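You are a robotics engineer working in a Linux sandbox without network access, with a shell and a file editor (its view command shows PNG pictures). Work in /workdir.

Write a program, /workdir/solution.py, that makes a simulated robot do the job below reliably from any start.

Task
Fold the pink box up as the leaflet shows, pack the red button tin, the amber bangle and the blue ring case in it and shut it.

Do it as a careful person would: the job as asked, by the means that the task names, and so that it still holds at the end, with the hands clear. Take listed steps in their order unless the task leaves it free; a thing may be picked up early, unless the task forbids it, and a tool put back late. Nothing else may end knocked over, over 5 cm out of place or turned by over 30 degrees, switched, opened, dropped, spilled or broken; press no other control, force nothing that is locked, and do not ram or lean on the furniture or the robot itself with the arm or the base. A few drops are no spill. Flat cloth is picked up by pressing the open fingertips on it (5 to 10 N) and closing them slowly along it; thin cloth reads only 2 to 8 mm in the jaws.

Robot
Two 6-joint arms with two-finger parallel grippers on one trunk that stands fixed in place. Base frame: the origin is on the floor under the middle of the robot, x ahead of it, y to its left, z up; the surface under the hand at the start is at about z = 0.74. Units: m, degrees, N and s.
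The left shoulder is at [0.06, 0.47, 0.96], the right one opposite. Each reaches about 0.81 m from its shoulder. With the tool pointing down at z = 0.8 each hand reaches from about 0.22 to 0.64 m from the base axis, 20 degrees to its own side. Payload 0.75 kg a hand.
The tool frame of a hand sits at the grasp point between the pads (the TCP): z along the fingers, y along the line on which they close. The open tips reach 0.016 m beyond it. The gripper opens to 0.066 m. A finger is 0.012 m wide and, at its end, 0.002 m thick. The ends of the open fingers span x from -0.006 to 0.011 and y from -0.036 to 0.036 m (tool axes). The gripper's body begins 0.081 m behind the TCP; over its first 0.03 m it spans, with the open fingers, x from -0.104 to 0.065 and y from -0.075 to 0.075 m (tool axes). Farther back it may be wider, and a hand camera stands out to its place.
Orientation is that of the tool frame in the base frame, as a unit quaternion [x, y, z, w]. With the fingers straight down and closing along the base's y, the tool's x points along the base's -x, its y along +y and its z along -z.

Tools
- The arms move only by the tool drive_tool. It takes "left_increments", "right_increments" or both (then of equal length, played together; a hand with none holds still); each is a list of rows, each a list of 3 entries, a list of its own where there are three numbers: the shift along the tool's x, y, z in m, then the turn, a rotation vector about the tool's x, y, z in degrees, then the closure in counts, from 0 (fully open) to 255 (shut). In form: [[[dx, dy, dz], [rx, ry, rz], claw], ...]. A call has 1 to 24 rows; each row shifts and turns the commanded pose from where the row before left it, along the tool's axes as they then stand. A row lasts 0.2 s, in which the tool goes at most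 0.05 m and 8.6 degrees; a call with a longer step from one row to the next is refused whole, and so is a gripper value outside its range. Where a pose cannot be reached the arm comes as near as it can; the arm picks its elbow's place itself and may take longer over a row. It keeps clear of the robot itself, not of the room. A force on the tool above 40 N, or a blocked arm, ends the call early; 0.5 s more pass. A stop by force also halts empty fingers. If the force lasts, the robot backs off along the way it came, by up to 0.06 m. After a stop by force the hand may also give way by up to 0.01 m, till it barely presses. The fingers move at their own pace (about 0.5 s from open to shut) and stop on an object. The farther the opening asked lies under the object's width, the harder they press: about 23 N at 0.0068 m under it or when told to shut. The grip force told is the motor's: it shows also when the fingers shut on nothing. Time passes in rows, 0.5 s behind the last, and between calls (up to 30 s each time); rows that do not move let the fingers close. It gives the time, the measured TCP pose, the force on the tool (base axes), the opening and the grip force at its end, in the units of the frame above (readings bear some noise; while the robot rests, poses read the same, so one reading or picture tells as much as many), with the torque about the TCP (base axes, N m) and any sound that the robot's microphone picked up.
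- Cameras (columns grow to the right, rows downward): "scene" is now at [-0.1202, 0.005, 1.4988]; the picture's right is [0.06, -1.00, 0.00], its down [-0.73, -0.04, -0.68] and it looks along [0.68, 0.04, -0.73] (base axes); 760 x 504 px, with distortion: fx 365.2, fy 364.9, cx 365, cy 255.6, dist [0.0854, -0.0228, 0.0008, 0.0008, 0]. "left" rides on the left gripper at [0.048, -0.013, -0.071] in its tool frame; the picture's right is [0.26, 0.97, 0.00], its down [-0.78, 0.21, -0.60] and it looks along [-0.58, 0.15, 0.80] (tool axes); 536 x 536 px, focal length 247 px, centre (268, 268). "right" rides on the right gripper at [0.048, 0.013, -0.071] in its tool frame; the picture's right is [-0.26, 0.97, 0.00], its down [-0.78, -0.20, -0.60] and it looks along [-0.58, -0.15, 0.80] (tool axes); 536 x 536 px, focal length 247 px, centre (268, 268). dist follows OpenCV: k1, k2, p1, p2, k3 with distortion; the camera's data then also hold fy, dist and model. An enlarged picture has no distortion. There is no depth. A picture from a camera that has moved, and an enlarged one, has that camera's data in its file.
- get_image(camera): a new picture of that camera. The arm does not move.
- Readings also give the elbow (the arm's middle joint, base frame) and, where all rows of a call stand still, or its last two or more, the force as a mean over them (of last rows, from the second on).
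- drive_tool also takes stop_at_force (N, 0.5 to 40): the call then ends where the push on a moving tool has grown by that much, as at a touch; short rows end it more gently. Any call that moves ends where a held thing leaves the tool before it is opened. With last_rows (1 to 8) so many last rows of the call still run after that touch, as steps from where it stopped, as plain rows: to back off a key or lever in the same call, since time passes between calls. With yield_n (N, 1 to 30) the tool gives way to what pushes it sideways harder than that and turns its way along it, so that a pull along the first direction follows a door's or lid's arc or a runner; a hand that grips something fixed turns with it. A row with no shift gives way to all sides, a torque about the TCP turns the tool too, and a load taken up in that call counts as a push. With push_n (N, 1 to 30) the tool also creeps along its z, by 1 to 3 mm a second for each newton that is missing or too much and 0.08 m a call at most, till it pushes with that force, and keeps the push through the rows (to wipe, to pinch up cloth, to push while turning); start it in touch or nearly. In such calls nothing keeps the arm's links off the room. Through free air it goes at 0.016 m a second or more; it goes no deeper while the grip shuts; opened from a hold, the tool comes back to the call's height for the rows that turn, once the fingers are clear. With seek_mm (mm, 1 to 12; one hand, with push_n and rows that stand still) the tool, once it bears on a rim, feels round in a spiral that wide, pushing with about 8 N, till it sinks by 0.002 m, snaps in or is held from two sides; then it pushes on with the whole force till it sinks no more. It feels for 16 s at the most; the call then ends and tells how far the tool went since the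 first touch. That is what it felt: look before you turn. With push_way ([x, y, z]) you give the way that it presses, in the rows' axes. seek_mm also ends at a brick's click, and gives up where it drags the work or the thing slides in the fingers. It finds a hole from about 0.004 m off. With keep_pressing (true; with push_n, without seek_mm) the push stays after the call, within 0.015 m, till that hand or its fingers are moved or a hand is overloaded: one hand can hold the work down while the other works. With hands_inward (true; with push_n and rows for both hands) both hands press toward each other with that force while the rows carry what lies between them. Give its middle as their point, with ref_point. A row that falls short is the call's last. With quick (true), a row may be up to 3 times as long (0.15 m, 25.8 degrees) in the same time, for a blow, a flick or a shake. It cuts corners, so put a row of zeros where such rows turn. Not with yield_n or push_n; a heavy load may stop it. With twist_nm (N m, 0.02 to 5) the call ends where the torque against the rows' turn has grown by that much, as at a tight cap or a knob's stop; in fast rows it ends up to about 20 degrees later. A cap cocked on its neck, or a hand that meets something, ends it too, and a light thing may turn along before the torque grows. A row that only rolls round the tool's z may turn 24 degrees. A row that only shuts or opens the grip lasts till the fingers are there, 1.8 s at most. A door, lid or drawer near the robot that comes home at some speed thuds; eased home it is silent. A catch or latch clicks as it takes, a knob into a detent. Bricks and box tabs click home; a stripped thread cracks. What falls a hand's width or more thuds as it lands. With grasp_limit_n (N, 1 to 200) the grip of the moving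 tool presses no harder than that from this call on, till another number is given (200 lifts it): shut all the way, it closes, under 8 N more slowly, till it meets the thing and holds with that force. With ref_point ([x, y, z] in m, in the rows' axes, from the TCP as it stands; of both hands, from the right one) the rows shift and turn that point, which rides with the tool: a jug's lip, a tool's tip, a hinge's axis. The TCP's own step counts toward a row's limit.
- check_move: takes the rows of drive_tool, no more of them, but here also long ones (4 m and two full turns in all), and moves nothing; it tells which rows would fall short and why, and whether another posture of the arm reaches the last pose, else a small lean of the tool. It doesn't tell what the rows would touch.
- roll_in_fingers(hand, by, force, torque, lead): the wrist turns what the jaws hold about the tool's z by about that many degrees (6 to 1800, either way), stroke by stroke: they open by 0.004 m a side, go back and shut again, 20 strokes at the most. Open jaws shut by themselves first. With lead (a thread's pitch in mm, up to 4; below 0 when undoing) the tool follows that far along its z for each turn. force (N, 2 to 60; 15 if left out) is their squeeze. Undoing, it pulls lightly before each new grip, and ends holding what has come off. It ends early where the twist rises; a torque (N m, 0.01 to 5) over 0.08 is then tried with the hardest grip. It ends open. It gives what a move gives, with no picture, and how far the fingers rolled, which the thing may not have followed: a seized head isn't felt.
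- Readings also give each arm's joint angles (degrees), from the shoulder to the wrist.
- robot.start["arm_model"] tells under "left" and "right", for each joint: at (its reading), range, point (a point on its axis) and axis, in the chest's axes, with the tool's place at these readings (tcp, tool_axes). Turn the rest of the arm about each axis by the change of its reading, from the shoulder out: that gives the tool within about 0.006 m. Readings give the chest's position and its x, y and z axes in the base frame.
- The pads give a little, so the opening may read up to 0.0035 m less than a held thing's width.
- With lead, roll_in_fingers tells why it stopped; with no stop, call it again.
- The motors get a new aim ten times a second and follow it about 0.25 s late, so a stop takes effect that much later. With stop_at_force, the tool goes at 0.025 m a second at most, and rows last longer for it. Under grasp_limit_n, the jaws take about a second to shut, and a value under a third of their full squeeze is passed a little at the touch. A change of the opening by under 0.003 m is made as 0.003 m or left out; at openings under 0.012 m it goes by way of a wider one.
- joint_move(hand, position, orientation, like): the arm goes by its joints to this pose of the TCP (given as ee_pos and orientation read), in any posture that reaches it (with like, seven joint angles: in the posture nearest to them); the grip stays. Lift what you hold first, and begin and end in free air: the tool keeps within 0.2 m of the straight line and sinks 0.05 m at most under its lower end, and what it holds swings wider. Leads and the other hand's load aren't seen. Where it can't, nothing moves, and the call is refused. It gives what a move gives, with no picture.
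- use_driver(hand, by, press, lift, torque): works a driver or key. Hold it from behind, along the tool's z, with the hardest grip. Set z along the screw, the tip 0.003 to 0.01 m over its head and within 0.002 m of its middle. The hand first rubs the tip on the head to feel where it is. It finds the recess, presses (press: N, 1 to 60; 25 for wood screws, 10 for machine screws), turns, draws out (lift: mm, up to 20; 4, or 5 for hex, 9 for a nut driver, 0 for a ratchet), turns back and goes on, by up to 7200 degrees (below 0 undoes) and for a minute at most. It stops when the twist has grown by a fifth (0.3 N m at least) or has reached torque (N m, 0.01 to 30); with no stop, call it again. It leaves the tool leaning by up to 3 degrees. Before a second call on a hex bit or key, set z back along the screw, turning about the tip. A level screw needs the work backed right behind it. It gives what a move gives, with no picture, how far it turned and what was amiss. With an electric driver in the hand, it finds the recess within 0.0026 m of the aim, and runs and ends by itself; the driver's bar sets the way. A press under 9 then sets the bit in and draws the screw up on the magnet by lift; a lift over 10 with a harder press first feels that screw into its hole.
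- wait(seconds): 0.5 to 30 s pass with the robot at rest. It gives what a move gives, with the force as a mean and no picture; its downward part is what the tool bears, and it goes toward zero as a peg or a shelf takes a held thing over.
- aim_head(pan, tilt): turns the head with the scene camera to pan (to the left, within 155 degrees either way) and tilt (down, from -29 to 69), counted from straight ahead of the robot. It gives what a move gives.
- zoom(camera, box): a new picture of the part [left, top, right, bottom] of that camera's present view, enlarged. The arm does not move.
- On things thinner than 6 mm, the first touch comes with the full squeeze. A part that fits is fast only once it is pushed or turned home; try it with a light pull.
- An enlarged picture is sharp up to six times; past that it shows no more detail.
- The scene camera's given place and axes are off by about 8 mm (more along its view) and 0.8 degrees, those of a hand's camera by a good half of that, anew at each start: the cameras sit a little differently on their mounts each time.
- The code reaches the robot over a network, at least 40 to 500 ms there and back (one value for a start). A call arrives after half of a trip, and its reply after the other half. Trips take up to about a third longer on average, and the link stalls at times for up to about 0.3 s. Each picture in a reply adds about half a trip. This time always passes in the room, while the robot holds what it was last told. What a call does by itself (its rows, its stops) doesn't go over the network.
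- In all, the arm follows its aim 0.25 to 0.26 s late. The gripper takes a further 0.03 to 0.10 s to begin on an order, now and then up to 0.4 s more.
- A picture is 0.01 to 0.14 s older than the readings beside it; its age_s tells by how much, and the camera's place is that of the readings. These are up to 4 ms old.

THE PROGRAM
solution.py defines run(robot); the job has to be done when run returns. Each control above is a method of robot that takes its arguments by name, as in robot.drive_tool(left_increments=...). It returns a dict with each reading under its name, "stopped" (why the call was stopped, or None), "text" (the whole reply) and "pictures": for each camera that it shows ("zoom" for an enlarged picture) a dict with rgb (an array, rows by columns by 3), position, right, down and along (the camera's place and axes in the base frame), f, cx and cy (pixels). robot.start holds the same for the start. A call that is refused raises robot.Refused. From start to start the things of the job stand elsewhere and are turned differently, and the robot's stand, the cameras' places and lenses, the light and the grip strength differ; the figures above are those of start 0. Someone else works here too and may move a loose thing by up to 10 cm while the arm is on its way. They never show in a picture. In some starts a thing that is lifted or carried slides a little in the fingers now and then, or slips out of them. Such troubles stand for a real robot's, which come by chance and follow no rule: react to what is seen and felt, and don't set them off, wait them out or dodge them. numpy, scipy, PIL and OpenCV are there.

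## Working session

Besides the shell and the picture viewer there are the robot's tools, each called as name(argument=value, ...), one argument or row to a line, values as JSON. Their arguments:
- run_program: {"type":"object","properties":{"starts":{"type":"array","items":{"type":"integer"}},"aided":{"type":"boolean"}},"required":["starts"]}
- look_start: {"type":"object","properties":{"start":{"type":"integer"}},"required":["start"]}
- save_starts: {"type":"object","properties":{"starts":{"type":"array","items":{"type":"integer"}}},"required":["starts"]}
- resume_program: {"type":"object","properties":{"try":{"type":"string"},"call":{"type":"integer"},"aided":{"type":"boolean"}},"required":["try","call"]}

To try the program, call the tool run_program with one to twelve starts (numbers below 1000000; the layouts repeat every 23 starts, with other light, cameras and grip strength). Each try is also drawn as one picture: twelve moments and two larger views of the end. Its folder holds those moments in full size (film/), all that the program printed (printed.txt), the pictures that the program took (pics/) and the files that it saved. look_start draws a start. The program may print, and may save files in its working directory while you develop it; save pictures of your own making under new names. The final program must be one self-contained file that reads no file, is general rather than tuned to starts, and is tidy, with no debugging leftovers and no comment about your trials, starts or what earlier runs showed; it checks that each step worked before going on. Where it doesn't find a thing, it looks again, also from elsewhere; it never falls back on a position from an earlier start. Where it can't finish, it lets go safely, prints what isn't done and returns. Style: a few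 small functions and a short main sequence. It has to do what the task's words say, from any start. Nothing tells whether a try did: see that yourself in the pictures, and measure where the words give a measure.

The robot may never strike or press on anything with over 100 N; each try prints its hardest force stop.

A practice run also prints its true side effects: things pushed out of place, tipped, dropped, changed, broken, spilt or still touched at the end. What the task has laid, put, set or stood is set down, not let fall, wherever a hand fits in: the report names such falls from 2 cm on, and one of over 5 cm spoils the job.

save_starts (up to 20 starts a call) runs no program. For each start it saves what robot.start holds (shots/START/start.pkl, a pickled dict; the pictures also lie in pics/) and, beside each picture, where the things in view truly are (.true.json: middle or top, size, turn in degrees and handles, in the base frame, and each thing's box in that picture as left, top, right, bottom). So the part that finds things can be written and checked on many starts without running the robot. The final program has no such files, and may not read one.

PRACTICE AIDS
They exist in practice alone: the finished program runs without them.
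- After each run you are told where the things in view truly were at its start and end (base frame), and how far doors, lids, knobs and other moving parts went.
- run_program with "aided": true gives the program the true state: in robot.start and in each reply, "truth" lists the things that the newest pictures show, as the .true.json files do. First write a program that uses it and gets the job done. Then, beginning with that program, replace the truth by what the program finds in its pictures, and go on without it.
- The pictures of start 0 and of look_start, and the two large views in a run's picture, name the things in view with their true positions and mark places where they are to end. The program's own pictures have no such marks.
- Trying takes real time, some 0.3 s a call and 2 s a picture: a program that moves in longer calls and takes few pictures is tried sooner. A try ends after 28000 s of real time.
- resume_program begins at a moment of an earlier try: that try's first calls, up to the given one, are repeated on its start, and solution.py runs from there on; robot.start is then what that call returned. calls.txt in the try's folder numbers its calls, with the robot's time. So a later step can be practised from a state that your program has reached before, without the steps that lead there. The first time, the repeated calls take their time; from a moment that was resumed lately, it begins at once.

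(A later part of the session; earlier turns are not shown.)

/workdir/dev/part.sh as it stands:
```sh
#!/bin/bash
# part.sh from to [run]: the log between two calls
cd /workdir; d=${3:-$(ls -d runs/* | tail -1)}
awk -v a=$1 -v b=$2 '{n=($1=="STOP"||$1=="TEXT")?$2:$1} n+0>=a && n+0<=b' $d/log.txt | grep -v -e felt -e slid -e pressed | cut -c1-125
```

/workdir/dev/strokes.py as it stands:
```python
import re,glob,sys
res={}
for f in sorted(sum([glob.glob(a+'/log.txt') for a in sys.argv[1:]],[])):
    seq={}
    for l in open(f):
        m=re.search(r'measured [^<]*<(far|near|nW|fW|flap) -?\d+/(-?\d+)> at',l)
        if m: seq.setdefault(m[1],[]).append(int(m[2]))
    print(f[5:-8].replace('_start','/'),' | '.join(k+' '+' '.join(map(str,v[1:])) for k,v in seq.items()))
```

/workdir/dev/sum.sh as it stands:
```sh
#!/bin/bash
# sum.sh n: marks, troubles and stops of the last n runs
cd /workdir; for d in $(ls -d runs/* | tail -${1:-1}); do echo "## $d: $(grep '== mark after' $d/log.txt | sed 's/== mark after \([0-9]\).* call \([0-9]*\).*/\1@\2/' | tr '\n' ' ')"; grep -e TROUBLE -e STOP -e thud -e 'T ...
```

run_program(
  starts=[92,93,94,95,96,97,98,99,100,101],
  aided=true,
)

```text
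start 92: the program ran to its end; ended at 2237 s after 922 calls; force stops 0; side effects: none; picture: runs/118_start92/film.png
truly, at the start (base frame, m): pink box middle [0.363, -0.201, 0.741], turned -179.0 degrees; red button tin middle [0.335, 0.09, 0.749], turned -156.0 degrees; pink box inside top [0.363, -0.202, 0.742], turned -179.0 degrees; amber bangle middle [0.491, 0.152, 0.749], turned -136.0 degrees; blue ring case middle [0.355, 0.227, 0.752], turned 24.0 degrees; pink box front wall middle [0.362, -0.099, 0.741], turned to -0.0 degrees (shut 90.0, open 0.0); pink box wall top middle [0.361, -0.069, 0.741], turned to -0.0 degrees (shut 90.0, open 0.0); pink box right front ear middle [0.249, -0.1, 0.741], turned to -0.0 degrees (shut 90.0, open 0.0); pink box inner wall middle [0.361, -0.041, 0.741], turned to -0.0 degrees (shut 90.0, open 0.0); pink box right side middle [0.251, -0.202, 0.741], turned to -0.0 degrees (shut 90.0, open 0.0); small folded orange t-shirt middle [0.34, 0.385, 0.771], turned -89.0 degrees; pink box left front ear middle [0.474, -0.097, 0.741], turned to -0.0 degrees (shut 90.0, open 0.0); pink box left side middle [0.476, -0.199, 0.741], turned to -0.0 degrees (shut 90.0, open 0.0); pink box back wall middle [0.365, -0.303, 0.741], turned to -0.0 degrees (shut 90.0, open 0.0); pink box right back ear middle [0.253, -0.304, 0.741], turned to 0.0 degrees (shut 90.0, open 0.0); small folded blue t-shirt middle [0.343, 0.389, 0.75], turned -91.0 degrees
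truly, at the end (base frame, m): pink box middle [0.364, -0.024, 0.741], turned 179.0 degrees; pink box inside top [0.364, -0.026, 0.742], turned 179.0 degrees; amber bangle middle [0.37, -0.06, 0.751], turned -134.0 degrees; blue ring case middle [0.408, -0.005, 0.755], turned 87.0 degrees; small folded orange t-shirt middle [0.34, 0.385, 0.771], turned -89.0 degrees; small folded blue t-shirt middle [0.343, 0.389, 0.75], turned -91.0 degrees; pink box wall top middle [0.365, 0.049, 0.794], turned to 87.0 degrees (shut 90.0, open 0.0); pink box right front ear middle [0.308, 0.05, 0.768], turned to 89.6 degrees (shut 90.0, open 0.0); pink box front wall middle [0.365, 0.052, 0.768], turned to 89.5 degrees (shut 90.0, open 0.0); pink box inner wall middle [0.365, 0.045, 0.768], turned to 92.2 degrees (shut 90.0, open 0.0); pink box lid flap middle [0.365, 0.042, 0.772], turned to 87.5 degrees (shut 90.0, open 0.0); pink box right back ear middle [0.305, -0.096, 0.768], turned to 89.5 degrees (shut 90.0, open 0.0); pink box back wall middle [0.363, -0.101, 0.768], turned to 87.7 degrees (shut 90.0, open 0.0); pink box left back ear middle [0.421, -0.098, 0.768], turned to 89.5 degrees (shut 90.0, open 0.0)
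truly, parts that move: pink box front wall turns from 90 (shut) to 0 (open) degrees: -0 at the start, -4.4 to 90.5 on the way, 89.5 at the end; pink box wall top turns from 90 (shut) to 0 (open) degrees: -0 at the start, -0.1 to 98.6 on the way, 87 at the end; pink box right front ear turns from 90 (shut) to 0 (open) degrees: -0 at the start, -10.2 to 151.1 on the way, 89.6 at the end; pink box inner wall turns from 90 (shut) to 0 (open) degrees: -0 at the start, -0 to 108.2 on the way, 92.2 at the end; pink box right side turns from 90 (shut) to 0 (open) degrees: -0 at the start, -0 to 138.8 on the way, 89.3 at the end; pink box left front ear turns from 90 (shut) to 0 (open) degrees: -0 at the start, -17.8 to 149.3 on the way, 89.6 at the end; pink box left side turns from 90 (shut) to 0 (open) degrees: -0 at the start, -0 to 146 on the way, 89.2 at the end; pink box back wall turns from 90 (shut) to 0 (open) degrees: -0 at the start, -1 to 90.5 on the way, 87.7 at the end

start 93: the program ran to its end; ended at 1894 s after 795 calls; force stops 0; side effects: none; picture: runs/118_start93/film.png
truly, at the start (base frame, m): pink box middle [0.304, -0.015, 0.741], turned -170.0 degrees; red button tin middle [0.305, 0.264, 0.749], turned 89.0 degrees; pink box inside top [0.304, -0.017, 0.742], turned -170.0 degrees; amber bangle middle [0.472, 0.141, 0.749], turned -92.0 degrees; blue ring case middle [0.476, 0.233, 0.752], turned -130.0 degrees; pink box right side middle [0.193, -0.035, 0.741], turned to -0.0 degrees (shut 90.0, open 0.0); pink box back wall middle [0.321, -0.116, 0.741], turned to -0.0 degrees (shut 90.0, open 0.0); pink box front wall middle [0.286, 0.085, 0.741], turned to -0.0 degrees (shut 90.0, open 0.0); pink box right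 back ear middle [0.211, -0.135, 0.741], turned to 0.0 degrees (shut 90.0, open 0.0); pink box left side middle [0.415, 0.004, 0.741], turned to -0.0 degrees (shut 90.0, open 0.0); pink box wall top middle [0.281, 0.114, 0.741], turned to -0.0 degrees (shut 90.0, open 0.0); pink box right front ear middle [0.175, 0.066, 0.741], turned to -0.0 degrees (shut 90.0, open 0.0); pink box inner wall middle [0.276, 0.142, 0.741], turned to -0.0 degrees (shut 90.0, open 0.0); pink box left back ear middle [0.432, -0.095, 0.741], turned to 0.0 degrees (shut 90.0, open 0.0); pink box left front ear middle [0.397, 0.105, 0.741], turned to -0.0 degrees (shut 90.0, open 0.0); pink box lid middle [0.338, -0.212, 0.741], turned to 0.0 degrees (shut 90.0, open 0.0)
truly, at the end (base frame, m): pink box middle [0.359, -0.032, 0.741], turned 178.0 degrees; blue ring case middle [0.405, -0.011, 0.755], turned -92.0 degrees; small folded orange t-shirt middle [0.34, 0.435, 0.771], turned -89.0 degrees; small folded blue t-shirt middle [0.343, 0.439, 0.75], turned -91.0 degrees; pink box wall top middle [0.362, 0.041, 0.794], turned to 85.9 degrees (shut 90.0, open 0.0); pink box right front ear middle [0.304, 0.043, 0.768], turned to 89.6 degrees (shut 90.0, open 0.0); pink box front wall middle [0.362, 0.044, 0.768], turned to 89.5 degrees (shut 90.0, open 0.0); pink box inner wall middle [0.361, 0.038, 0.768], turned to 93.3 degrees (shut 90.0, open 0.0); pink box lid flap middle [0.361, 0.035, 0.771], turned to 90.0 degrees (shut 90.0, open 0.0); pink box right back ear middle [0.299, -0.103, 0.768], turned to 89.6 degrees (shut 90.0, open 0.0); pink box back wall middle [0.356, -0.108, 0.768], turned to 90.0 degrees (shut 90.0, open 0.0)
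truly, parts that move: pink box right side turns from 90 (shut) to 0 (open) degrees: -0 at the start, -0 to 136.6 on the way, 89.2 at the end; pink box back wall turns from 90 (shut) to 0 (open) degrees: -0 at the start, -0.5 to 90.5 on the way, 90 at the end; pink box front wall turns from 90 (shut) to 0 (open) degrees: -0 at the start, -1.4 to 90.5 on the way, 89.5 at the end; pink box right back ear turns from 90 (shut) to 0 (open) degrees: 0 at the start, -2 to 150.2 on the way, 89.6 at the end; pink box left side turns from 90 (shut) to 0 (open) degrees: -0 at the start, -0 to 147 on the way, 89.3 at the end; pink box wall top turns from 90 (shut) to 0 (open) degrees: -0 at the start, -0.1 to 98.2 on the way, 85.9 at the end; pink box right front ear turns from 90 (shut) to 0 (open) degrees: -0 at the start, -2.4 to 150.3 on the way, 89.6 at the end; pink box inner wall turns from 90 (shut) to 0 (open) degrees: -0 at the start, -0 to 105.6 on the way, 93.3 at the end

start 94: the program ran to its end; ended at 2217 s after 866 calls; force stops 0; side effects: none; picture: runs/118_start94/film.png
truly, at the start (base frame, m): pink box middle [0.38, -0.098, 0.741], turned 170.0 degrees; red button tin middle [0.357, 0.232, 0.749], turned -142.0 degrees; pink box inside top [0.379, -0.1, 0.742], turned 170.0 degrees; amber bangle middle [0.568, 0.209, 0.749], turned -112.0 degrees; blue ring case middle [0.435, 0.226, 0.752], turned 99.0 degrees; pink box right side middle [0.269, -0.079, 0.741], turned to -0.0 degrees (shut 90.0, open 0.0); pink box front wall middle [0.397, 0.002, 0.741], turned to -0.0 degrees (shut 90.0, open 0.0); pink box right front ear middle [0.286, 0.021, 0.741], turned to -0.0 degrees (shut 90.0, open 0.0); pink box back wall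 middle [0.362, -0.199, 0.741], turned to -0.0 degrees (shut 90.0, open 0.0); pink box wall top middle [0.402, 0.031, 0.741], turned to -0.0 degrees (shut 90.0, open 0.0); pink box right back ear middle [0.252, -0.179, 0.741], turned to 0.0 degrees (shut 90.0, open 0.0); pink box inner wall middle [0.407, 0.059, 0.741], turned to -0.0 degrees (shut 90.0, open 0.0); pink box left side middle [0.491, -0.117, 0.741], turned to -0.0 degrees (shut 90.0, open 0.0); pink box left front ear middle [0.508, -0.017, 0.741], turned to -0.0 degrees (shut 90.0, open 0.0); small folded orange t-shirt middle [0.39, 0.435, 0.771], turned -89.0 degrees; pink box left back ear middle [0.473, -0.217, 0.741], turned to 0.0 degrees (shut 90.0, open 0.0)
truly, at the end (base frame, m): pink box middle [0.353, -0.032, 0.741], turned 180.0 degrees; blue ring case middle [0.398, -0.015, 0.755], turned 89.0 degrees; small folded orange t-shirt middle [0.39, 0.435, 0.771], turned -89.0 degrees; small folded blue t-shirt middle [0.393, 0.439, 0.75], turned -91.0 degrees; pink box wall top middle [0.354, 0.041, 0.794], turned to 87.6 degrees (shut 90.0, open 0.0); pink box right front ear middle [0.297, 0.041, 0.768], turned to 89.6 degrees (shut 90.0, open 0.0); pink box front wall middle [0.354, 0.044, 0.768], turned to 89.5 degrees (shut 90.0, open 0.0); pink box lid flap middle [0.354, 0.033, 0.776], turned to 88.7 degrees (shut 90.0, open 0.0); pink box inner wall middle [0.354, 0.037, 0.768], turned to 91.6 degrees (shut 90.0, open 0.0); pink box right back ear middle [0.295, -0.105, 0.768], turned to 89.5 degrees (shut 90.0, open 0.0); pink box back wall middle [0.353, -0.109, 0.768], turned to 87.6 degrees (shut 90.0, open 0.0)
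truly, parts that move: pink box right side turns from 90 (shut) to 0 (open) degrees: -0 at the start, -0 to 144.6 on the way, 89.5 at the end; pink box front wall turns from 90 (shut) to 0 (open) degrees: -0 at the start, -2.3 to 90.6 on the way, 89.5 at the end; pink box right front ear turns from 90 (shut) to 0 (open) degrees: -0 at the start, -17 to 149.8 on the way, 89.6 at the end; pink box back wall turns from 90 (shut) to 0 (open) degrees: -0 at the start, -1 to 90.5 on the way, 87.6 at the end; pink box wall top turns from 90 (shut) to 0 (open) degrees: -0 at the start, -0.2 to 99 on the way, 87.6 at the end; pink box right back ear turns from 90 (shut) to 0 (open) degrees: 0 at the start, -16.9 to 149.7 on the way, 89.5 at the end; pink box inner wall turns from 90 (shut) to 0 (open) degrees: -0 at the start, -0 to 108.9 on the way, 91.6 at the end; pink box left side turns from 90 (shut) to 0 (open) degrees: -0 at the start, -0 to 145.8 on the way, 89.2 at the end

start 95: the program ran to its end; ended at 1960 s after 831 calls; force stops 0; side effects: none; picture: runs/118_start95/film.png
truly, at the start (base frame, m): pink box middle [0.356, -0.045, 0.741], turned -170.0 degrees; red button tin middle [0.507, 0.164, 0.749], turned -46.0 degrees; pink box inside top [0.357, -0.047, 0.742], turned -170.0 degrees; amber bangle middle [0.285, 0.196, 0.749], turned 30.0 degrees; blue ring case middle [0.37, 0.267, 0.752], turned 160.0 degrees; pink box back wall middle [0.374, -0.146, 0.741], turned to -0.0 degrees (shut 90.0, open 0.0); pink box right side middle [0.246, -0.065, 0.741], turned to -0.0 degrees (shut 90.0, open 0.0); pink box right back ear middle [0.264, -0.165, 0.741], turned to 0.0 degrees (shut 90.0, open 0.0); pink box front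 wall middle [0.338, 0.055, 0.741], turned to -0.0 degrees (shut 90.0, open 0.0); pink box left side middle [0.467, -0.025, 0.741], turned to -0.0 degrees (shut 90.0, open 0.0); pink box left back ear middle [0.485, -0.125, 0.741], turned to 0.0 degrees (shut 90.0, open 0.0); pink box lid middle [0.392, -0.242, 0.741], turned to 0.0 degrees (shut 90.0, open 0.0); pink box right front ear middle [0.228, 0.035, 0.741], turned to -0.0 degrees (shut 90.0, open 0.0); pink box wall top middle [0.333, 0.084, 0.741], turned to -0.0 degrees (shut 90.0, open 0.0); pink box right lid wing middle [0.292, -0.263, 0.741], turned to 0.0 degrees (shut 90.0, open 0.0); pink box left front ear middle [0.449, 0.075, 0.741], turned to -0.0 degrees (shut 90.0, open 0.0)
truly, at the end (base frame, m): pink box middle [0.361, -0.038, 0.741], turned 179.0 degrees; blue ring case middle [0.407, -0.019, 0.755], turned 178.0 degrees; small folded orange t-shirt middle [0.34, 0.435, 0.771], turned -89.0 degrees; small folded blue t-shirt middle [0.343, 0.439, 0.75], turned -91.0 degrees; pink box wall top middle [0.362, 0.035, 0.794], turned to 91.1 degrees (shut 90.0, open 0.0); pink box right front ear middle [0.305, 0.036, 0.768], turned to 89.6 degrees (shut 90.0, open 0.0); pink box front wall middle [0.362, 0.038, 0.768], turned to 89.5 degrees (shut 90.0, open 0.0); pink box right back ear middle [0.302, -0.11, 0.768], turned to 89.5 degrees (shut 90.0, open 0.0); pink box inner wall middle [0.362, 0.032, 0.768], turned to 88.2 degrees (shut 90.0, open 0.0); pink box lid flap middle [0.362, 0.028, 0.772], turned to 87.5 degrees (shut 90.0, open 0.0); pink box back wall middle [0.36, -0.115, 0.768], turned to 87.7 degrees (shut 90.0, open 0.0)
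truly, parts that move: pink box back wall turns from 90 (shut) to 0 (open) degrees: -0 at the start, -1.3 to 90.5 on the way, 87.7 at the end; pink box right side turns from 90 (shut) to 0 (open) degrees: -0 at the start, -0 to 140 on the way, 89.4 at the end; pink box right back ear turns from 90 (shut) to 0 (open) degrees: 0 at the start, -7.4 to 150.4 on the way, 89.5 at the end; pink box front wall turns from 90 (shut) to 0 (open) degrees: -0 at the start, -4 to 90.7 on the way, 89.5 at the end; pink box left side turns from 90 (shut) to 0 (open) degrees: -0 at the start, -0 to 147.2 on the way, 89.6 at the end; pink box left back ear turns from 90 (shut) to 0 (open) degrees: 0 at the start, -27.3 to 150.5 on the way, 89.5 at the end; pink box lid turns from 90 (shut) to 0 (open) degrees: 0 at the start, -0.4 to 92.3 on the way, 92.3 at the end; pink box right front ear turns from 90 (shut) to 0 (open) degrees: -0 at the start, -7.8 to 149.7 on the way, 89.6 at the end

start 96: the program ran to its end; ended at 1981 s after 839 calls; force stops 0; side effects: none; picture: runs/118_start96/film.png
truly, at the start (base frame, m): pink box middle [0.416, -0.112, 0.741], turned -175.0 degrees; red button tin middle [0.416, 0.146, 0.749], turned -9.0 degrees; pink box inside top [0.416, -0.114, 0.742], turned -175.0 degrees; amber bangle middle [0.574, 0.064, 0.749], turned 152.0 degrees; blue ring case middle [0.323, 0.212, 0.752], turned -4.0 degrees; pink box right side middle [0.304, -0.122, 0.741], turned to -0.0 degrees (shut 90.0, open 0.0); pink box right front ear middle [0.295, -0.02, 0.741], turned to -0.0 degrees (shut 90.0, open 0.0); pink box right back ear middle [0.313, -0.223, 0.741], turned to 0.0 degrees (shut 90.0, open 0.0); pink box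 front wall middle [0.407, -0.011, 0.741], turned to -0.0 degrees (shut 90.0, open 0.0); pink box wall top middle [0.405, 0.018, 0.741], turned to -0.0 degrees (shut 90.0, open 0.0); pink box inner wall middle [0.402, 0.047, 0.741], turned to -0.0 degrees (shut 90.0, open 0.0); pink box back wall middle [0.425, -0.214, 0.741], turned to -0.0 degrees (shut 90.0, open 0.0); pink box right lid wing middle [0.331, -0.323, 0.741], turned to 0.0 degrees (shut 90.0, open 0.0); small folded orange t-shirt middle [0.39, 0.435, 0.771], turned -89.0 degrees; pink box left side middle [0.528, -0.103, 0.741], turned to -0.0 degrees (shut 90.0, open 0.0); pink box left front ear middle [0.519, -0.001, 0.741], turned to -0.0 degrees (shut 90.0, open 0.0)
truly, at the end (base frame, m): pink box middle [0.358, -0.032, 0.741], turned 178.0 degrees; blue ring case middle [0.402, -0.011, 0.755], turned -1.0 degrees; small folded orange t-shirt middle [0.39, 0.435, 0.771], turned -89.0 degrees; small folded blue t-shirt middle [0.393, 0.439, 0.75], turned -91.0 degrees; pink box wall top middle [0.36, 0.041, 0.794], turned to 87.4 degrees (shut 90.0, open 0.0); pink box right front ear middle [0.303, 0.043, 0.768], turned to 89.6 degrees (shut 90.0, open 0.0); pink box front wall middle [0.36, 0.044, 0.768], turned to 89.5 degrees (shut 90.0, open 0.0); pink box inner wall middle [0.36, 0.038, 0.768], turned to 91.8 degrees (shut 90.0, open 0.0); pink box right back ear middle [0.299, -0.103, 0.768], turned to 89.5 degrees (shut 90.0, open 0.0); pink box lid flap middle [0.36, 0.034, 0.77], turned to 87.1 degrees (shut 90.0, open 0.0); pink box back wall middle [0.356, -0.108, 0.768], turned to 88.0 degrees (shut 90.0, open 0.0)
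truly, parts that move: pink box right side turns from 90 (shut) to 0 (open) degrees: -0 at the start, -0 to 146.1 on the way, 89.3 at the end; pink box right front ear turns from 90 (shut) to 0 (open) degrees: -0 at the start, -21.7 to 150.6 on the way, 89.6 at the end; pink box right back ear turns from 90 (shut) to 0 (open) degrees: 0 at the start, -21.6 to 149.8 on the way, 89.5 at the end; pink box front wall turns from 90 (shut) to 0 (open) degrees: -0 at the start, -2.5 to 90.6 on the way, 89.5 at the end; pink box wall top turns from 90 (shut) to 0 (open) degrees: -0 at the start, -0.1 to 100.3 on the way, 87.4 at the end; pink box inner wall turns from 90 (shut) to 0 (open) degrees: -0 at the start, -0 to 108.2 on the way, 91.8 at the end; pink box back wall turns from 90 (shut) to 0 (open) degrees: -0 at the start, -1.9 to 90.5 on the way, 88 at the end; pink box right lid wing turns from 90 (shut) to 0 (open) degrees: 0 at the start, 0 to 151.4 on the way, 89.9 at the end

start 97: the program ran to its end; ended at 1989 s after 865 calls; force stops 0; side effects: none; picture: runs/118_start97/film.png
truly, at the start (base frame, m): pink box middle [0.416, -0.016, 0.741], turned 178.0 degrees; red button tin middle [0.443, 0.259, 0.749], turned -97.0 degrees; pink box inside top [0.416, -0.017, 0.742], turned 178.0 degrees; amber bangle middle [0.56, 0.279, 0.749], turned -93.0 degrees; blue ring case middle [0.59, 0.191, 0.752], turned 130.0 degrees; pink box right side middle [0.303, -0.012, 0.741], turned to -0.0 degrees (shut 90.0, open 0.0); pink box right back ear middle [0.3, -0.114, 0.741], turned to 0.0 degrees (shut 90.0, open 0.0); pink box back wall middle [0.412, -0.118, 0.741], turned to -0.0 degrees (shut 90.0, open 0.0); pink box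 right front ear middle [0.307, 0.09, 0.741], turned to -0.0 degrees (shut 90.0, open 0.0); pink box front wall middle [0.419, 0.086, 0.741], turned to -0.0 degrees (shut 90.0, open 0.0); pink box wall top middle [0.42, 0.115, 0.741], turned to -0.0 degrees (shut 90.0, open 0.0); pink box left side middle [0.528, -0.019, 0.741], turned to -0.0 degrees (shut 90.0, open 0.0); pink box inner wall middle [0.421, 0.144, 0.741], turned to -0.0 degrees (shut 90.0, open 0.0); small folded orange t-shirt middle [0.44, 0.485, 0.771], turned -89.0 degrees; pink box right lid wing middle [0.307, -0.215, 0.741], turned to 0.0 degrees (shut 90.0, open 0.0); pink box left back ear middle [0.525, -0.121, 0.741], turned to 0.0 degrees (shut 90.0, open 0.0)
truly, at the end (base frame, m): pink box middle [0.356, -0.032, 0.741], turned -180.0 degrees; blue ring case middle [0.39, -0.01, 0.755], turned -179.0 degrees; small folded orange t-shirt middle [0.44, 0.485, 0.771], turned -89.0 degrees; small folded blue t-shirt middle [0.443, 0.489, 0.75], turned -91.0 degrees; pink box wall top middle [0.356, 0.041, 0.794], turned to 89.4 degrees (shut 90.0, open 0.0); pink box right front ear middle [0.298, 0.04, 0.768], turned to 89.6 degrees (shut 90.0, open 0.0); pink box right back ear middle [0.299, -0.106, 0.768], turned to 89.5 degrees (shut 90.0, open 0.0); pink box front wall middle [0.356, 0.044, 0.768], turned to 89.5 degrees (shut 90.0, open 0.0); pink box lid flap middle [0.356, 0.033, 0.776], turned to 89.0 degrees (shut 90.0, open 0.0); pink box inner wall middle [0.356, 0.037, 0.768], turned to 89.8 degrees (shut 90.0, open 0.0); pink box back wall middle [0.357, -0.109, 0.768], turned to 87.5 degrees (shut 90.0, open 0.0)
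truly, parts that move: pink box right side turns from 90 (shut) to 0 (open) degrees: -0 at the start, -0.1 to 139.9 on the way, 89.4 at the end; pink box right back ear turns from 90 (shut) to 0 (open) degrees: 0 at the start, -8.2 to 149.5 on the way, 89.5 at the end; pink box back wall turns from 90 (shut) to 0 (open) degrees: -0 at the start, -0.9 to 90.5 on the way, 87.5 at the end; pink box right front ear turns from 90 (shut) to 0 (open) degrees: -0 at the start, -8.2 to 149.6 on the way, 89.6 at the end; pink box front wall turns from 90 (shut) to 0 (open) degrees: -0 at the start, -1.5 to 90.7 on the way, 89.5 at the end; pink box wall top turns from 90 (shut) to 0 (open) degrees: -0 at the start, -0.2 to 99.2 on the way, 89.4 at the end; pink box left side turns from 90 (shut) to 0 (open) degrees: -0 at the start, -0 to 145.9 on the way, 89.2 at the end; pink box inner wall turns from 90 (shut) to 0 (open) degrees: -0 at the start, -0 to 108.6 on the way, 89.8 at the end

start 98: the program ran to its end; ended at 2033 s after 861 calls; force stops 0; side effects: none; picture: runs/118_start98/film.png
truly, at the start (base frame, m): pink box middle [0.276, 0.052, 0.741], turned 168.0 degrees; red button tin middle [0.515, 0.299, 0.749], turned 83.0 degrees; pink box inside top [0.276, 0.051, 0.742], turned 168.0 degrees; amber bangle middle [0.297, 0.304, 0.749], turned 52.0 degrees; blue ring case middle [0.402, 0.322, 0.752], turned 139.0 degrees; small folded orange t-shirt middle [0.34, 0.485, 0.771], turned -89.0 degrees; pink box back wall middle [0.254, -0.047, 0.741], turned to -0.0 degrees (shut 90.0, open 0.0); pink box left side middle [0.386, 0.028, 0.741], turned to -0.0 degrees (shut 90.0, open 0.0); pink box front wall middle [0.298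, 0.152, 0.741], turned to -0.0 degrees (shut 90.0, open 0.0); small folded blue t-shirt middle [0.343, 0.489, 0.75], turned -91.0 degrees; pink box wall top middle [0.304, 0.18, 0.741], turned to -0.0 degrees (shut 90.0, open 0.0); pink box left back ear middle [0.364, -0.071, 0.741], turned to 0.0 degrees (shut 90.0, open 0.0); pink box left front ear middle [0.408, 0.128, 0.741], turned to -0.0 degrees (shut 90.0, open 0.0); pink box inner wall middle [0.31, 0.209, 0.741], turned to -0.0 degrees (shut 90.0, open 0.0); pink box lid middle [0.233, -0.142, 0.741], turned to -0.0 degrees (shut 90.0, open 0.0); pink box left lid wing middle [0.333, -0.168, 0.741], turned to 0.0 degrees (shut 90.0, open 0.0)
truly, at the end (base frame, m): pink box middle [0.362, -0.036, 0.741], turned 178.0 degrees; blue ring case middle [0.406, -0.018, 0.755], turned 178.0 degrees; small folded orange t-shirt middle [0.34, 0.485, 0.771], turned -89.0 degrees; small folded blue t-shirt middle [0.343, 0.489, 0.75], turned -91.0 degrees; pink box wall top middle [0.364, 0.037, 0.794], turned to 84.9 degrees (shut 90.0, open 0.0); pink box right front ear middle [0.307, 0.038, 0.768], turned to 89.6 degrees (shut 90.0, open 0.0); pink box front wall middle [0.364, 0.04, 0.768], turned to 89.5 degrees (shut 90.0, open 0.0); pink box right back ear middle [0.302, -0.107, 0.768], turned to 89.5 degrees (shut 90.0, open 0.0); pink box inner wall middle [0.364, 0.033, 0.768], turned to 94.3 degrees (shut 90.0, open 0.0); pink box lid flap middle [0.364, 0.03, 0.773], turned to 89.4 degrees (shut 90.0, open 0.0); pink box back wall middle [0.36, -0.112, 0.768], turned to 88.8 degrees (shut 90.0, open 0.0)
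truly, parts that move: pink box back wall turns from 90 (shut) to 0 (open) degrees: -0 at the start, -1.1 to 90.5 on the way, 88.8 at the end; pink box left side turns from 90 (shut) to 0 (open) degrees: -0 at the start, -0 to 144.5 on the way, 89.2 at the end; pink box front wall turns from 90 (shut) to 0 (open) degrees: -0 at the start, -3.5 to 90.5 on the way, 89.5 at the end; pink box wall top turns from 90 (shut) to 0 (open) degrees: -0 at the start, -0.1 to 98.4 on the way, 84.9 at the end; pink box left back ear turns from 90 (shut) to 0 (open) degrees: 0 at the start, -18.5 to 151 on the way, 89.5 at the end; pink box left front ear turns from 90 (shut) to 0 (open) degrees: -0 at the start, -18.6 to 147 on the way, 89.6 at the end; pink box inner wall turns from 90 (shut) to 0 (open) degrees: -0 at the start, -0 to 108.6 on the way, 94.3 at the end; pink box lid turns from 90 (shut) to 0 (open) degrees: -0 at the start, -0.3 to 90.6 on the way, 90.6 at the end

start 99: the program ran to its end; ended at 1886 s after 834 calls; force stops 0; side effects: none; picture: runs/118_start99/film.png
truly, at the start (base frame, m): pink box middle [0.395, -0.124, 0.741], turned 153.0 degrees; red button tin middle [0.482, 0.183, 0.749], turned -37.0 degrees; pink box inside top [0.394, -0.126, 0.742], turned 153.0 degrees; amber bangle middle [0.603, 0.213, 0.749], turned 78.0 degrees; blue ring case middle [0.323, 0.161, 0.752], turned 178.0 degrees; small folded orange t-shirt middle [0.39, 0.435, 0.771], turned -89.0 degrees; pink box right side middle [0.295, -0.072, 0.741], turned to -0.0 degrees (shut 90.0, open 0.0); pink box right back ear middle [0.248, -0.163, 0.741], turned to 0.0 degrees (shut 90.0, open 0.0); small folded blue t-shirt middle [0.393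, 0.439, 0.75], turned -91.0 degrees; pink box back wall middle [0.348, -0.215, 0.741], turned to -0.0 degrees (shut 90.0, open 0.0); pink box right front ear middle [0.342, 0.018, 0.741], turned to -0.0 degrees (shut 90.0, open 0.0); pink box front wall middle [0.441, -0.034, 0.741], turned to -0.0 degrees (shut 90.0, open 0.0); pink box wall top middle [0.455, -0.008, 0.741], turned to -0.0 degrees (shut 90.0, open 0.0); pink box inner wall middle [0.468, 0.018, 0.741], turned to -0.0 degrees (shut 90.0, open 0.0); pink box left side middle [0.495, -0.176, 0.741], turned to -0.0 degrees (shut 90.0, open 0.0); pink box right lid wing middle [0.21, -0.257, 0.741], turned to 0.0 degrees (shut 90.0, open 0.0)
truly, at the end (base frame, m): pink box middle [0.358, -0.042, 0.741], turned 178.0 degrees; blue ring case middle [0.399, -0.021, 0.755], turned 88.0 degrees; small folded orange t-shirt middle [0.39, 0.435, 0.771], turned -89.0 degrees; small folded blue t-shirt middle [0.393, 0.439, 0.75], turned -91.0 degrees; pink box wall top middle [0.36, 0.031, 0.794], turned to 88.8 degrees (shut 90.0, open 0.0); pink box right front ear middle [0.303, 0.033, 0.768], turned to 89.6 degrees (shut 90.0, open 0.0); pink box front wall middle [0.36, 0.034, 0.768], turned to 89.5 degrees (shut 90.0, open 0.0); pink box right back ear middle [0.298, -0.113, 0.768], turned to 89.5 degrees (shut 90.0, open 0.0); pink box inner wall middle [0.36, 0.028, 0.768], turned to 90.5 degrees (shut 90.0, open 0.0); pink box lid flap middle [0.36, 0.024, 0.77], turned to 87.7 degrees (shut 90.0, open 0.0); pink box back wall middle [0.356, -0.118, 0.768], turned to 88.6 degrees (shut 90.0, open 0.0)
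truly, parts that move: pink box right side turns from 90 (shut) to 0 (open) degrees: -0 at the start, -0 to 139.4 on the way, 89.3 at the end; pink box right back ear turns from 90 (shut) to 0 (open) degrees: 0 at the start, -8.3 to 149.2 on the way, 89.5 at the end; pink box back wall turns from 90 (shut) to 0 (open) degrees: -0 at the start, -1.6 to 90.5 on the way, 88.6 at the end; pink box right front ear turns from 90 (shut) to 0 (open) degrees: -0 at the start, -8.3 to 149.4 on the way, 89.6 at the end; pink box front wall turns from 90 (shut) to 0 (open) degrees: -0 at the start, -1 to 90.5 on the way, 89.5 at the end; pink box wall top turns from 90 (shut) to 0 (open) degrees: -0 at the start, -0.2 to 98.4 on the way, 88.8 at the end; pink box inner wall turns from 90 (shut) to 0 (open) degrees: -0 at the start, -0 to 107.1 on the way, 90.5 at the end; pink box left side turns from 90 (shut) to 0 (open) degrees: -0 at the start, -0 to 145.6 on the way, 89.4 at the end

start 100: the program ran to its end; ended at 2342 s after 897 calls; force stops 0; side effects: none; picture: runs/118_start100/film.png
truly, at the start (base frame, m): pink box middle [0.379, -0.226, 0.741], turned 172.0 degrees; red button tin middle [0.475, 0.165, 0.749], turned 167.0 degrees; pink box inside top [0.378, -0.227, 0.742], turned 172.0 degrees; amber bangle middle [0.492, 0.082, 0.749], turned 175.0 degrees; blue ring case middle [0.333, 0.042, 0.752], turned 116.0 degrees; small folded orange t-shirt middle [0.39, 0.335, 0.771], turned -89.0 degrees; small folded blue t-shirt middle [0.393, 0.339, 0.75], turned -91.0 degrees; pink box inner wall middle [0.401, -0.067, 0.741], turned to -0.0 degrees (shut 90.0, open 0.0); pink box right front ear middle [0.281, -0.109,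 0.741], turned to -0.0 degrees (shut 90.0, open 0.0); pink box front wall middle [0.393, -0.125, 0.741], turned to -0.0 degrees (shut 90.0, open 0.0); pink box right side middle [0.267, -0.21, 0.741], turned to -0.0 degrees (shut 90.0, open 0.0); pink box wall top middle [0.397, -0.096, 0.741], turned to -0.0 degrees (shut 90.0, open 0.0); pink box right back ear middle [0.253, -0.311, 0.741], turned to 0.0 degrees (shut 90.0, open 0.0); pink box left front ear middle [0.504, -0.14, 0.741], turned to -0.0 degrees (shut 90.0, open 0.0); pink box back wall middle [0.365, -0.327, 0.741], turned to -0.0 degrees (shut 90.0, open 0.0); pink box left side middle [0.49, -0.241, 0.741], turned to -0.0 degrees (shut 90.0, open 0.0)
truly, at the end (base frame, m): pink box middle [0.363, -0.043, 0.741], turned 178.0 degrees; blue ring case middle [0.407, -0.024, 0.755], turned 86.0 degrees; small folded orange t-shirt middle [0.39, 0.335, 0.771], turned -89.0 degrees; small folded blue t-shirt middle [0.393, 0.339, 0.75], turned -91.0 degrees; pink box wall top middle [0.366, 0.03, 0.794], turned to 87.4 degrees (shut 90.0, open 0.0); pink box right front ear middle [0.309, 0.032, 0.768], turned to 89.6 degrees (shut 90.0, open 0.0); pink box right back ear middle [0.302, -0.113, 0.768], turned to 89.8 degrees (shut 90.0, open 0.0); pink box front wall middle [0.366, 0.033, 0.768], turned to 89.5 degrees (shut 90.0, open 0.0); pink box back wall middle [0.36, -0.118, 0.768], turned to 90.3 degrees (shut 90.0, open 0.0); pink box inner wall middle [0.366, 0.027, 0.768], turned to 91.8 degrees (shut 90.0, open 0.0); pink box lid flap middle [0.366, 0.024, 0.772], turned to 90.5 degrees (shut 90.0, open 0.0)
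truly, parts that move: pink box inner wall turns from 90 (shut) to 0 (open) degrees: -0 at the start, -0 to 104.7 on the way, 91.8 at the end; pink box right front ear turns from 90 (shut) to 0 (open) degrees: -0 at the start, -7.3 to 149.6 on the way, 89.6 at the end; pink box front wall turns from 90 (shut) to 0 (open) degrees: -0 at the start, -1 to 90.6 on the way, 89.5 at the end; pink box right side turns from 90 (shut) to 0 (open) degrees: -0 at the start, -0 to 138.5 on the way, 89.2 at the end; pink box wall top turns from 90 (shut) to 0 (open) degrees: -0 at the start, -0.1 to 100.3 on the way, 87.4 at the end; pink box right back ear turns from 90 (shut) to 0 (open) degrees: 0 at the start, -7.5 to 149.1 on the way, 89.8 at the end; pink box left front ear turns from 90 (shut) to 0 (open) degrees: -0 at the start, -26 to 148.3 on the way, 89.6 at the end; pink box back wall turns from 90 (shut) to 0 (open) degrees: -0 at the start, -0.8 to 90.5 on the way, 90.3 at the end

start 101: the program ran to its end; ended at 1945 s after 853 calls; force stops 0; side effects: none; picture: runs/118_start101/film.png
truly, at the start (base frame, m): pink box middle [0.479, -0.169, 0.741], turned -150.0 degrees; red button tin middle [0.591, 0.023, 0.749], turned 149.0 degrees; pink box inside top [0.48, -0.171, 0.742], turned -150.0 degrees; amber bangle middle [0.391, 0.115, 0.749], turned 139.0 degrees; blue ring case middle [0.587, 0.188, 0.752], turned 14.0 degrees; pink box right front ear middle [0.331, -0.138, 0.741], turned to -0.0 degrees (shut 90.0, open 0.0); pink box inner wall middle [0.399, -0.031, 0.741], turned to -0.0 degrees (shut 90.0, open 0.0); pink box wall top middle [0.413, -0.056, 0.741], turned to -0.0 degrees (shut 90.0, open 0.0);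 pink box right side middle [0.382, -0.226, 0.741], turned to -0.0 degrees (shut 90.0, open 0.0); pink box front wall middle [0.428, -0.081, 0.741], turned to -0.0 degrees (shut 90.0, open 0.0); pink box right back ear middle [0.433, -0.314, 0.741], turned to 0.0 degrees (shut 90.0, open 0.0); pink box left front ear middle [0.525, -0.024, 0.741], turned to -0.0 degrees (shut 90.0, open 0.0); small folded orange t-shirt middle [0.44, 0.385, 0.771], turned -89.0 degrees; pink box back wall middle [0.531, -0.257, 0.741], turned to -0.0 degrees (shut 90.0, open 0.0)
truly, at the end (base frame, m): pink box middle [0.36, -0.033, 0.741], turned 180.0 degrees; blue ring case middle [0.401, -0.014, 0.755], turned -2.0 degrees; small folded orange t-shirt middle [0.44, 0.385, 0.771], turned -89.0 degrees; small folded blue t-shirt middle [0.443, 0.389, 0.75], turned -91.0 degrees; pink box wall top middle [0.36, 0.04, 0.794], turned to 87.6 degrees (shut 90.0, open 0.0); pink box right front ear middle [0.303, 0.04, 0.768], turned to 89.6 degrees (shut 90.0, open 0.0); pink box front wall middle [0.36, 0.043, 0.768], turned to 89.5 degrees (shut 90.0, open 0.0); pink box right back ear middle [0.302, -0.105, 0.768], turned to 89.6 degrees (shut 90.0, open 0.0); pink box inner wall middle [0.36, 0.037, 0.768], turned to 91.6 degrees (shut 90.0, open 0.0); pink box back wall middle [0.36, -0.109, 0.768], turned to 89.1 degrees (shut 90.0, open 0.0); pink box lid flap middle [0.36, 0.034, 0.765], turned to 86.6 degrees (shut 90.0, open 0.0)
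truly, parts that move: pink box right front ear turns from 90 (shut) to 0 (open) degrees: -0 at the start, -27.6 to 150.9 on the way, 89.6 at the end; pink box inner wall turns from 90 (shut) to 0 (open) degrees: -0 at the start, -0 to 108.5 on the way, 91.6 at the end; pink box wall top turns from 90 (shut) to 0 (open) degrees: -0 at the start, -0.1 to 100.2 on the way, 87.6 at the end; pink box right side turns from 90 (shut) to 0 (open) degrees: -0 at the start, -0 to 147.4 on the way, 89.6 at the end; pink box front wall turns from 90 (shut) to 0 (open) degrees: -0 at the start, -2.3 to 90.6 on the way, 89.5 at the end; pink box right back ear turns from 90 (shut) to 0 (open) degrees: 0 at the start, -27.6 to 149.9 on the way, 89.6 at the end; pink box left front ear turns from 90 (shut) to 0 (open) degrees: -0 at the start, -23.9 to 150.4 on the way, 89.6 at the end; pink box back wall turns from 90 (shut) to 0 (open) degrees: -0 at the start, -0.8 to 90.5 on the way, 89.1 at the end
```

```bash
cd /workdir && dev/sum.sh 10 6; for d in runs/118_*; do echo $d; grep measured $d/log.txt | tail -1 | cut -c1-150; done
```

```text
## runs/118_start100: 0@22 1@47 2@79 3@331 4@425 5@508 6@784 7@844 8@897 
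## runs/118_start101: 0@22 1@54 2@96 3@319 4@401 5@483 6@729 7@797 8@853 
## runs/118_start92: 0@22 1@48 2@72 3@331 4@413 5@494 6@781 7@842 8@922 
## runs/118_start93: 0@22 1@37 2@69 3@255 4@348 5@435 6@685 7@743 8@795 
## runs/118_start94: 0@22 1@25 2@57 3@311 4@400 5@481 6@755 7@815 8@866 
## runs/118_start95: 0@22 1@25 2@49 3@279 4@361 5@439 6@717 7@778 8@831 
## runs/118_start96: 0@22 1@48 2@72 3@308 4@396 5@471 6@727 7@787 8@839 
## runs/118_start97: 0@22 1@25 2@57 3@300 4@381 5@462 6@745 7@813 8@865 
## runs/118_start98: 0@22 1@25 2@58 3@264 4@345 5@424 6@746 7@807 8@861 
## runs/118_start99: 0@22 1@25 2@57 3@260 4@349 5@432 6@715 7@778 8@834 
runs/118_start100
897 measured 349 0.96 0.000 <lid 90/90> <back 88/90> <flap 88/90> at[363 -39  -2]  box[ 0 -4  1]-0 
runs/118_start101
853 measured 255 0.93 0.000 <lid 92/94> <back 87/89> <flap 84/87> at[360 -35   0]  box[0 2 1]0 
runs/118_start92
922 measured 267 0.91 0.000 <lid 98/92> <back 86/88> <flap 80/88> at[360 -23  -1]  box[ 4 -1  1]-0 
runs/118_start93
795 measured 273 0.94 0.000 <lid 100/90> <back 89/90> <flap 70/90> at[359 -32  -2]  box[0 0 1]-0 
runs/118_start94
866 measured 297 0.92 0.000 <lid 93/91> <back 86/88> <flap 88/89> at[360 -34  -1] back=88 flap=89 lid=91 box[-7  2  1]1 
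runs/118_start95
831 measured 277 0.92 0.000 <lid 100/92> <back 86/88> <flap 76/88> at[360 -32   0] back=88 lid=92 flap=88 box[ 1 -6  1]-1 
runs/118_start96
839 measured 271 0.92 0.000 <lid 98/93> <back 86/88> <flap 80/87> at[359 -32  -1]  box[-1  0  1]-1 
runs/118_start97
865 measured 255 0.92 0.000 <lid 96/91> <back 85/88> <flap 86/89> at[360 -32   0] back=88 flap=89 lid=91 box[-4  0  1]-0 
runs/118_start98
861 measured 306 0.95 0.000 <lid 94/91> <back 87/89> <flap 84/89> at[360 -32  -1] lid=91 flap=89 box[ 2 -4  1]-1 
runs/118_start99
834 measured 262 0.93 0.000 <lid 94/92> <back 87/89> <flap 84/88> at[362 -36  -1] back=89 flap=88 lid=92 box[-4 -6  1]-1 
```

```bash
cd /workdir && dev/part.sh 842 922 runs/118_start92; python3 dev/strokes.py 'runs/118_*' | head -70
```

```text
842 spotted blue ring case [402  56  82  -1] err[ 4. -0.] -5 tilt0  box[3 0 1]-1 
843 measured 456 0.92 0.000 <lid 0/-0> <back -0/0> <flap 58/56> at[351  35   0]  box[3 0 1]-1 
844 measured 460 0.92 0.000  at[351  35   0]  box[3 0 1]-1 
859 measured 468 0.92 0.000  at[361 -38   1]  box[ 2 -1  1]-1 
861 hold    l [-50.7 -36.6   1.1] F[-0. -2. 14.] op0/25  box[ 2 -1  1]-1 
865 raised  r [  -1.1 -166.9  192.7] F[-4. -3. -2.] op2/18 back=51 nBE=87 lid=10 flap=48 box[ 2 -1  1]-1 
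874 measured 479 0.93 0.000 <lid 0/-0> <back 21/21> <flap 55/54> at[361 -38   1] back=21 flap=54 box[ 2 -1  1]-1 
876 hold    l [-1.6 73.9 53.2] F[-5.  5. 22.] op0/26  box[ 2 -1  1]-1 
879 lid     r [   2.  -111.7  145.3] F[-1. -2.  1.] op0/25 lid=8.7 box[ 2 -1  1]-1 
880 lid     r [  3.3 -68.8 105.5] F[-2. -3.  1.] op66/0 back=90 nBE=90 fBE=90 box[ 2 -1  1]-1 
881 lid     r [  4.9 -55.5 103.6] F[-1. -2.  2.] op66/0 lid=23 box[ 2 -1  1]-1 
882 lid     r [  4.7 -44.2  99.3] F[-1. -3.  2.] op66/0 lid=35 box[ 2 -1  1]-1 
883 lid     r [  4.5 -34.7  94. ] F[-2. -2.  2.] op66/0 lid=45 box[ 3 -1  1]-1 
884 lid     r [  5.4 -29.6  87.8] F[-4. -5.  3.] op66/1 lid=53 box[ 3 -1  1]-1 
887 measured 239 0.86 0.000 <lid 54/52> <flap 52/54> at[360 -35   0]  box[ 3 -1  1]-0 
888 tucked  l [  7.5  49.7 111.1] F[-2.  4.  2.] op0/26 flap=110 box[ 4 -1  1]-0 
889 both    l [ 3.6 62.2 55.2] F[-1.  2.  4.] op0/26 lid=72 flap=113 box[ 4 -1  1]-0 
890 measured 167 0.85 0.000 <lid 73/72> at[362 -34   0]  box[ 2 -2  1]-0 
892 lid     r [  2.1 -12.2  63.8] F[-1. -1.  2.] op66/0 lid=79 flap=64 box[3 3 1]-0 
893 lid     r [  1.8 -10.5  57. ] F[-3. -4.  5.] op66/0 lid=85 flap=45 box[3 4 1]-0 
894 shut     box[4 4 1]-0 
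899 measured 414 0.87 0.000 <lid 52/52> <back 50/51> <flap 68/52> at[361 -30   1] back=51 nBE=88 lid=52 flap=52 fBE=88 box[2 
901 hold    l [-2.5 73.1 54. ] F[-4.  2. 20.] op0/25  box[2 0 1]-1 
903 lid     r [  2.7 -95.4  41.9] F[-1. -1. -2.] op0/26 back=68 box[2 0 1]-1 
904 lid     r [  3.  -87.8  44.8] F[ 0. -1. -2.] op0/26 back=78 box[2 0 1]-1 
905 lid     r [  3.2 -78.3  47.6] F[-3. -3.  1.] op0/26 back=90 box[2 0 1]-1 
906 lid     r [  4.3 -31.8  93.2] F[ 0. -1. -3.] op66/0 back=88 lid=53 box[3 0 1]-1 
907 lid     r [  4.9 -28.7  86.6] F[-2. -3.  2.] op66/0 back=90 box[3 0 1]-1 
910 measured 176 0.86 0.001 <lid 56/58> <flap 50/52> at[360 -28   0] back=86 lid=58 box[3 3 1]-0 
911 tucked  l [  7.4  51.3 106.8] F[-1.  4.  2.] op0/26 back=84 lid=61 flap=112 box[4 5 1]-1 
912 both    l [ 4.1 61.9 55.3] F[1. 1. 1.] op0/25 back=86 lid=77 flap=114 box[4 3 1]-1 
913 measured 147 0.85 0.002 <lid 74/77> at[362 -28   0]  box[2 3 1]-1 
915 lid     r [  3.3 -12.9  63.9] F[-1. -3.  2.] op66/0 lid=83 flap=93 box[4 4 1]-1 
916 lid     r [ 1.8 -9.9 53.2] F[-3. -2.  1.] op66/0 lid=92 flap=88 box[4 4 1]-1 
917 shut     box[4 4 1]-1 
922 measured 267 0.91 0.000 <lid 98/92> <back 86/88> <flap 80/88> at[360 -23  -1]  box[ 4 -1  1]-0 
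118/100 far 27 54 78 88 | near 25 44 78 84 | nW 28 59 92 | fW 15 41 94 | flap 26 55
118/101 far 14 36 36 82 87 | near 24 41 87 | nW 16 39 92 | fW 11 35 94 | flap 25 52
118/92 far 8 30 77 87 | near 24 39 77 84 | nW 22 40 90 | fW 10 38 94 | flap 21 41 56
118/93 far 27 54 88 | near 24 43 81 | nW 21 46 91 | fW 29 51 95 | flap 26 62
118/94 far 10 30 34 80 87 | near 24 42 83 83 85 | nW 26 46 91 | fW 11 34 93 | flap 20 41 58
118/95 far 27 52 88 | near 24 41 81 81 83 | nW 24 46 85 91 | fW 30 41 95 | flap 29 49
118/96 far 25 45 88 | near 24 40 79 80 87 | nW 22 45 90 | fW 12 42 95 | flap 20 44
118/97 far 14 33 81 87 | near 24 40 76 83 | nW 26 56 88 | fW 16 45 94 | flap 20 41 60
118/98 far 28 54 86 | near 24 42 79 84 | nW 28 64 89 | fW 17 49 94 | flap 30 30 31 30 52
118/99 far 27 57 87 | near 24 42 82 | nW 28 50 91 | fW 15 27 49 92 | flap 27 53
```

View /workdir/runs/118_start92/film.png

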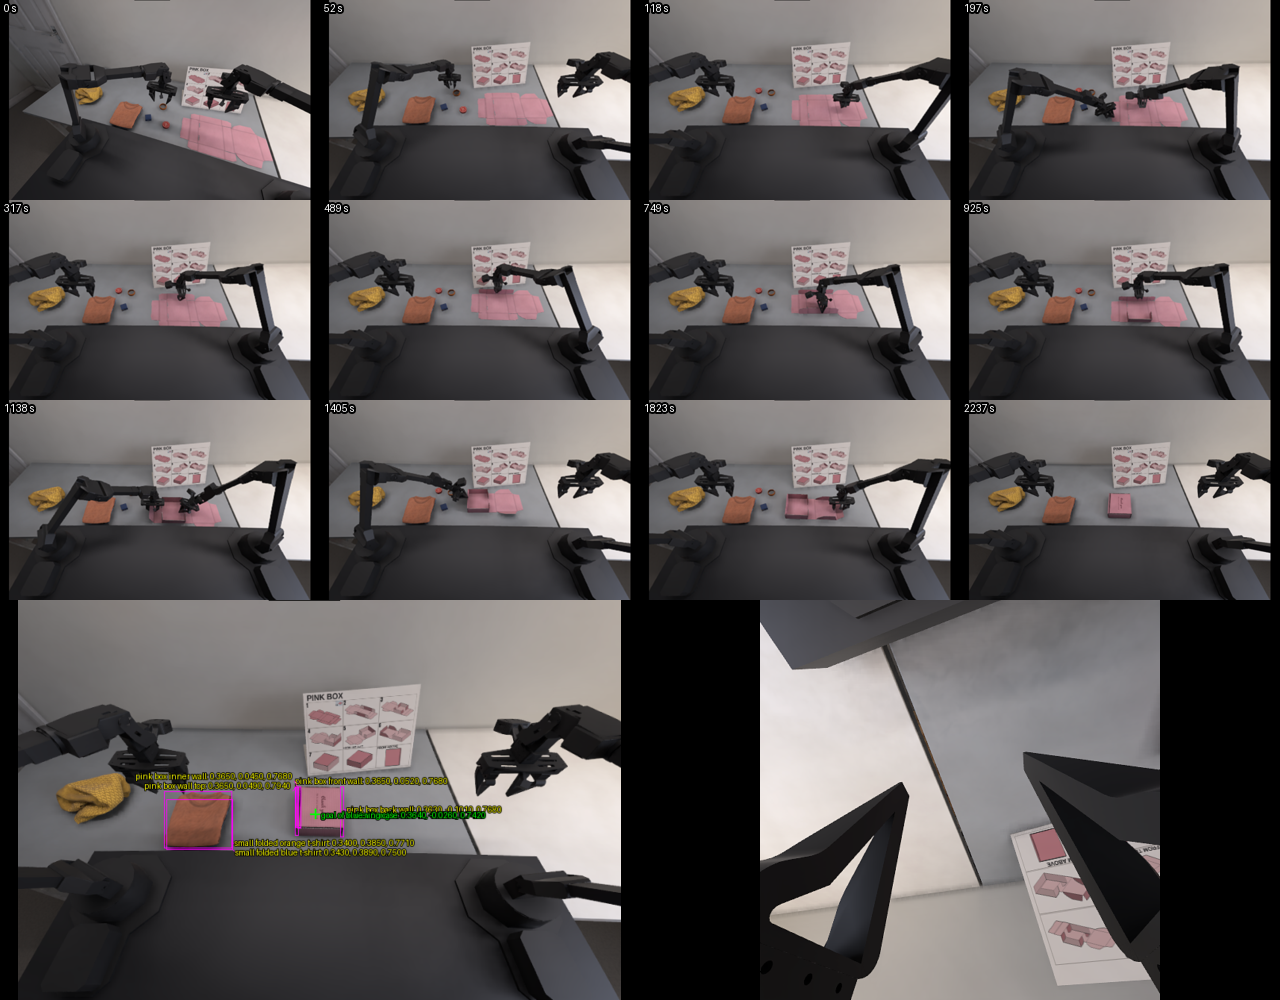

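```bash
cd /workdir && ls pics | head -40; ls -t pics | grep -i leaf | head; ls runs/118_start92/film | head -20
```

```text
leaf.png
m.png
m0.png
m1.png
refit.png
leaf.png
00_0s.png
01_52s.png
02_118s.png
03_197s.png
04_317s.png
05_489s.png
06_749s.png
07_925s.png
08_1138s.png
09_1405s.png
10_1823s.png
11_2237s.png
```

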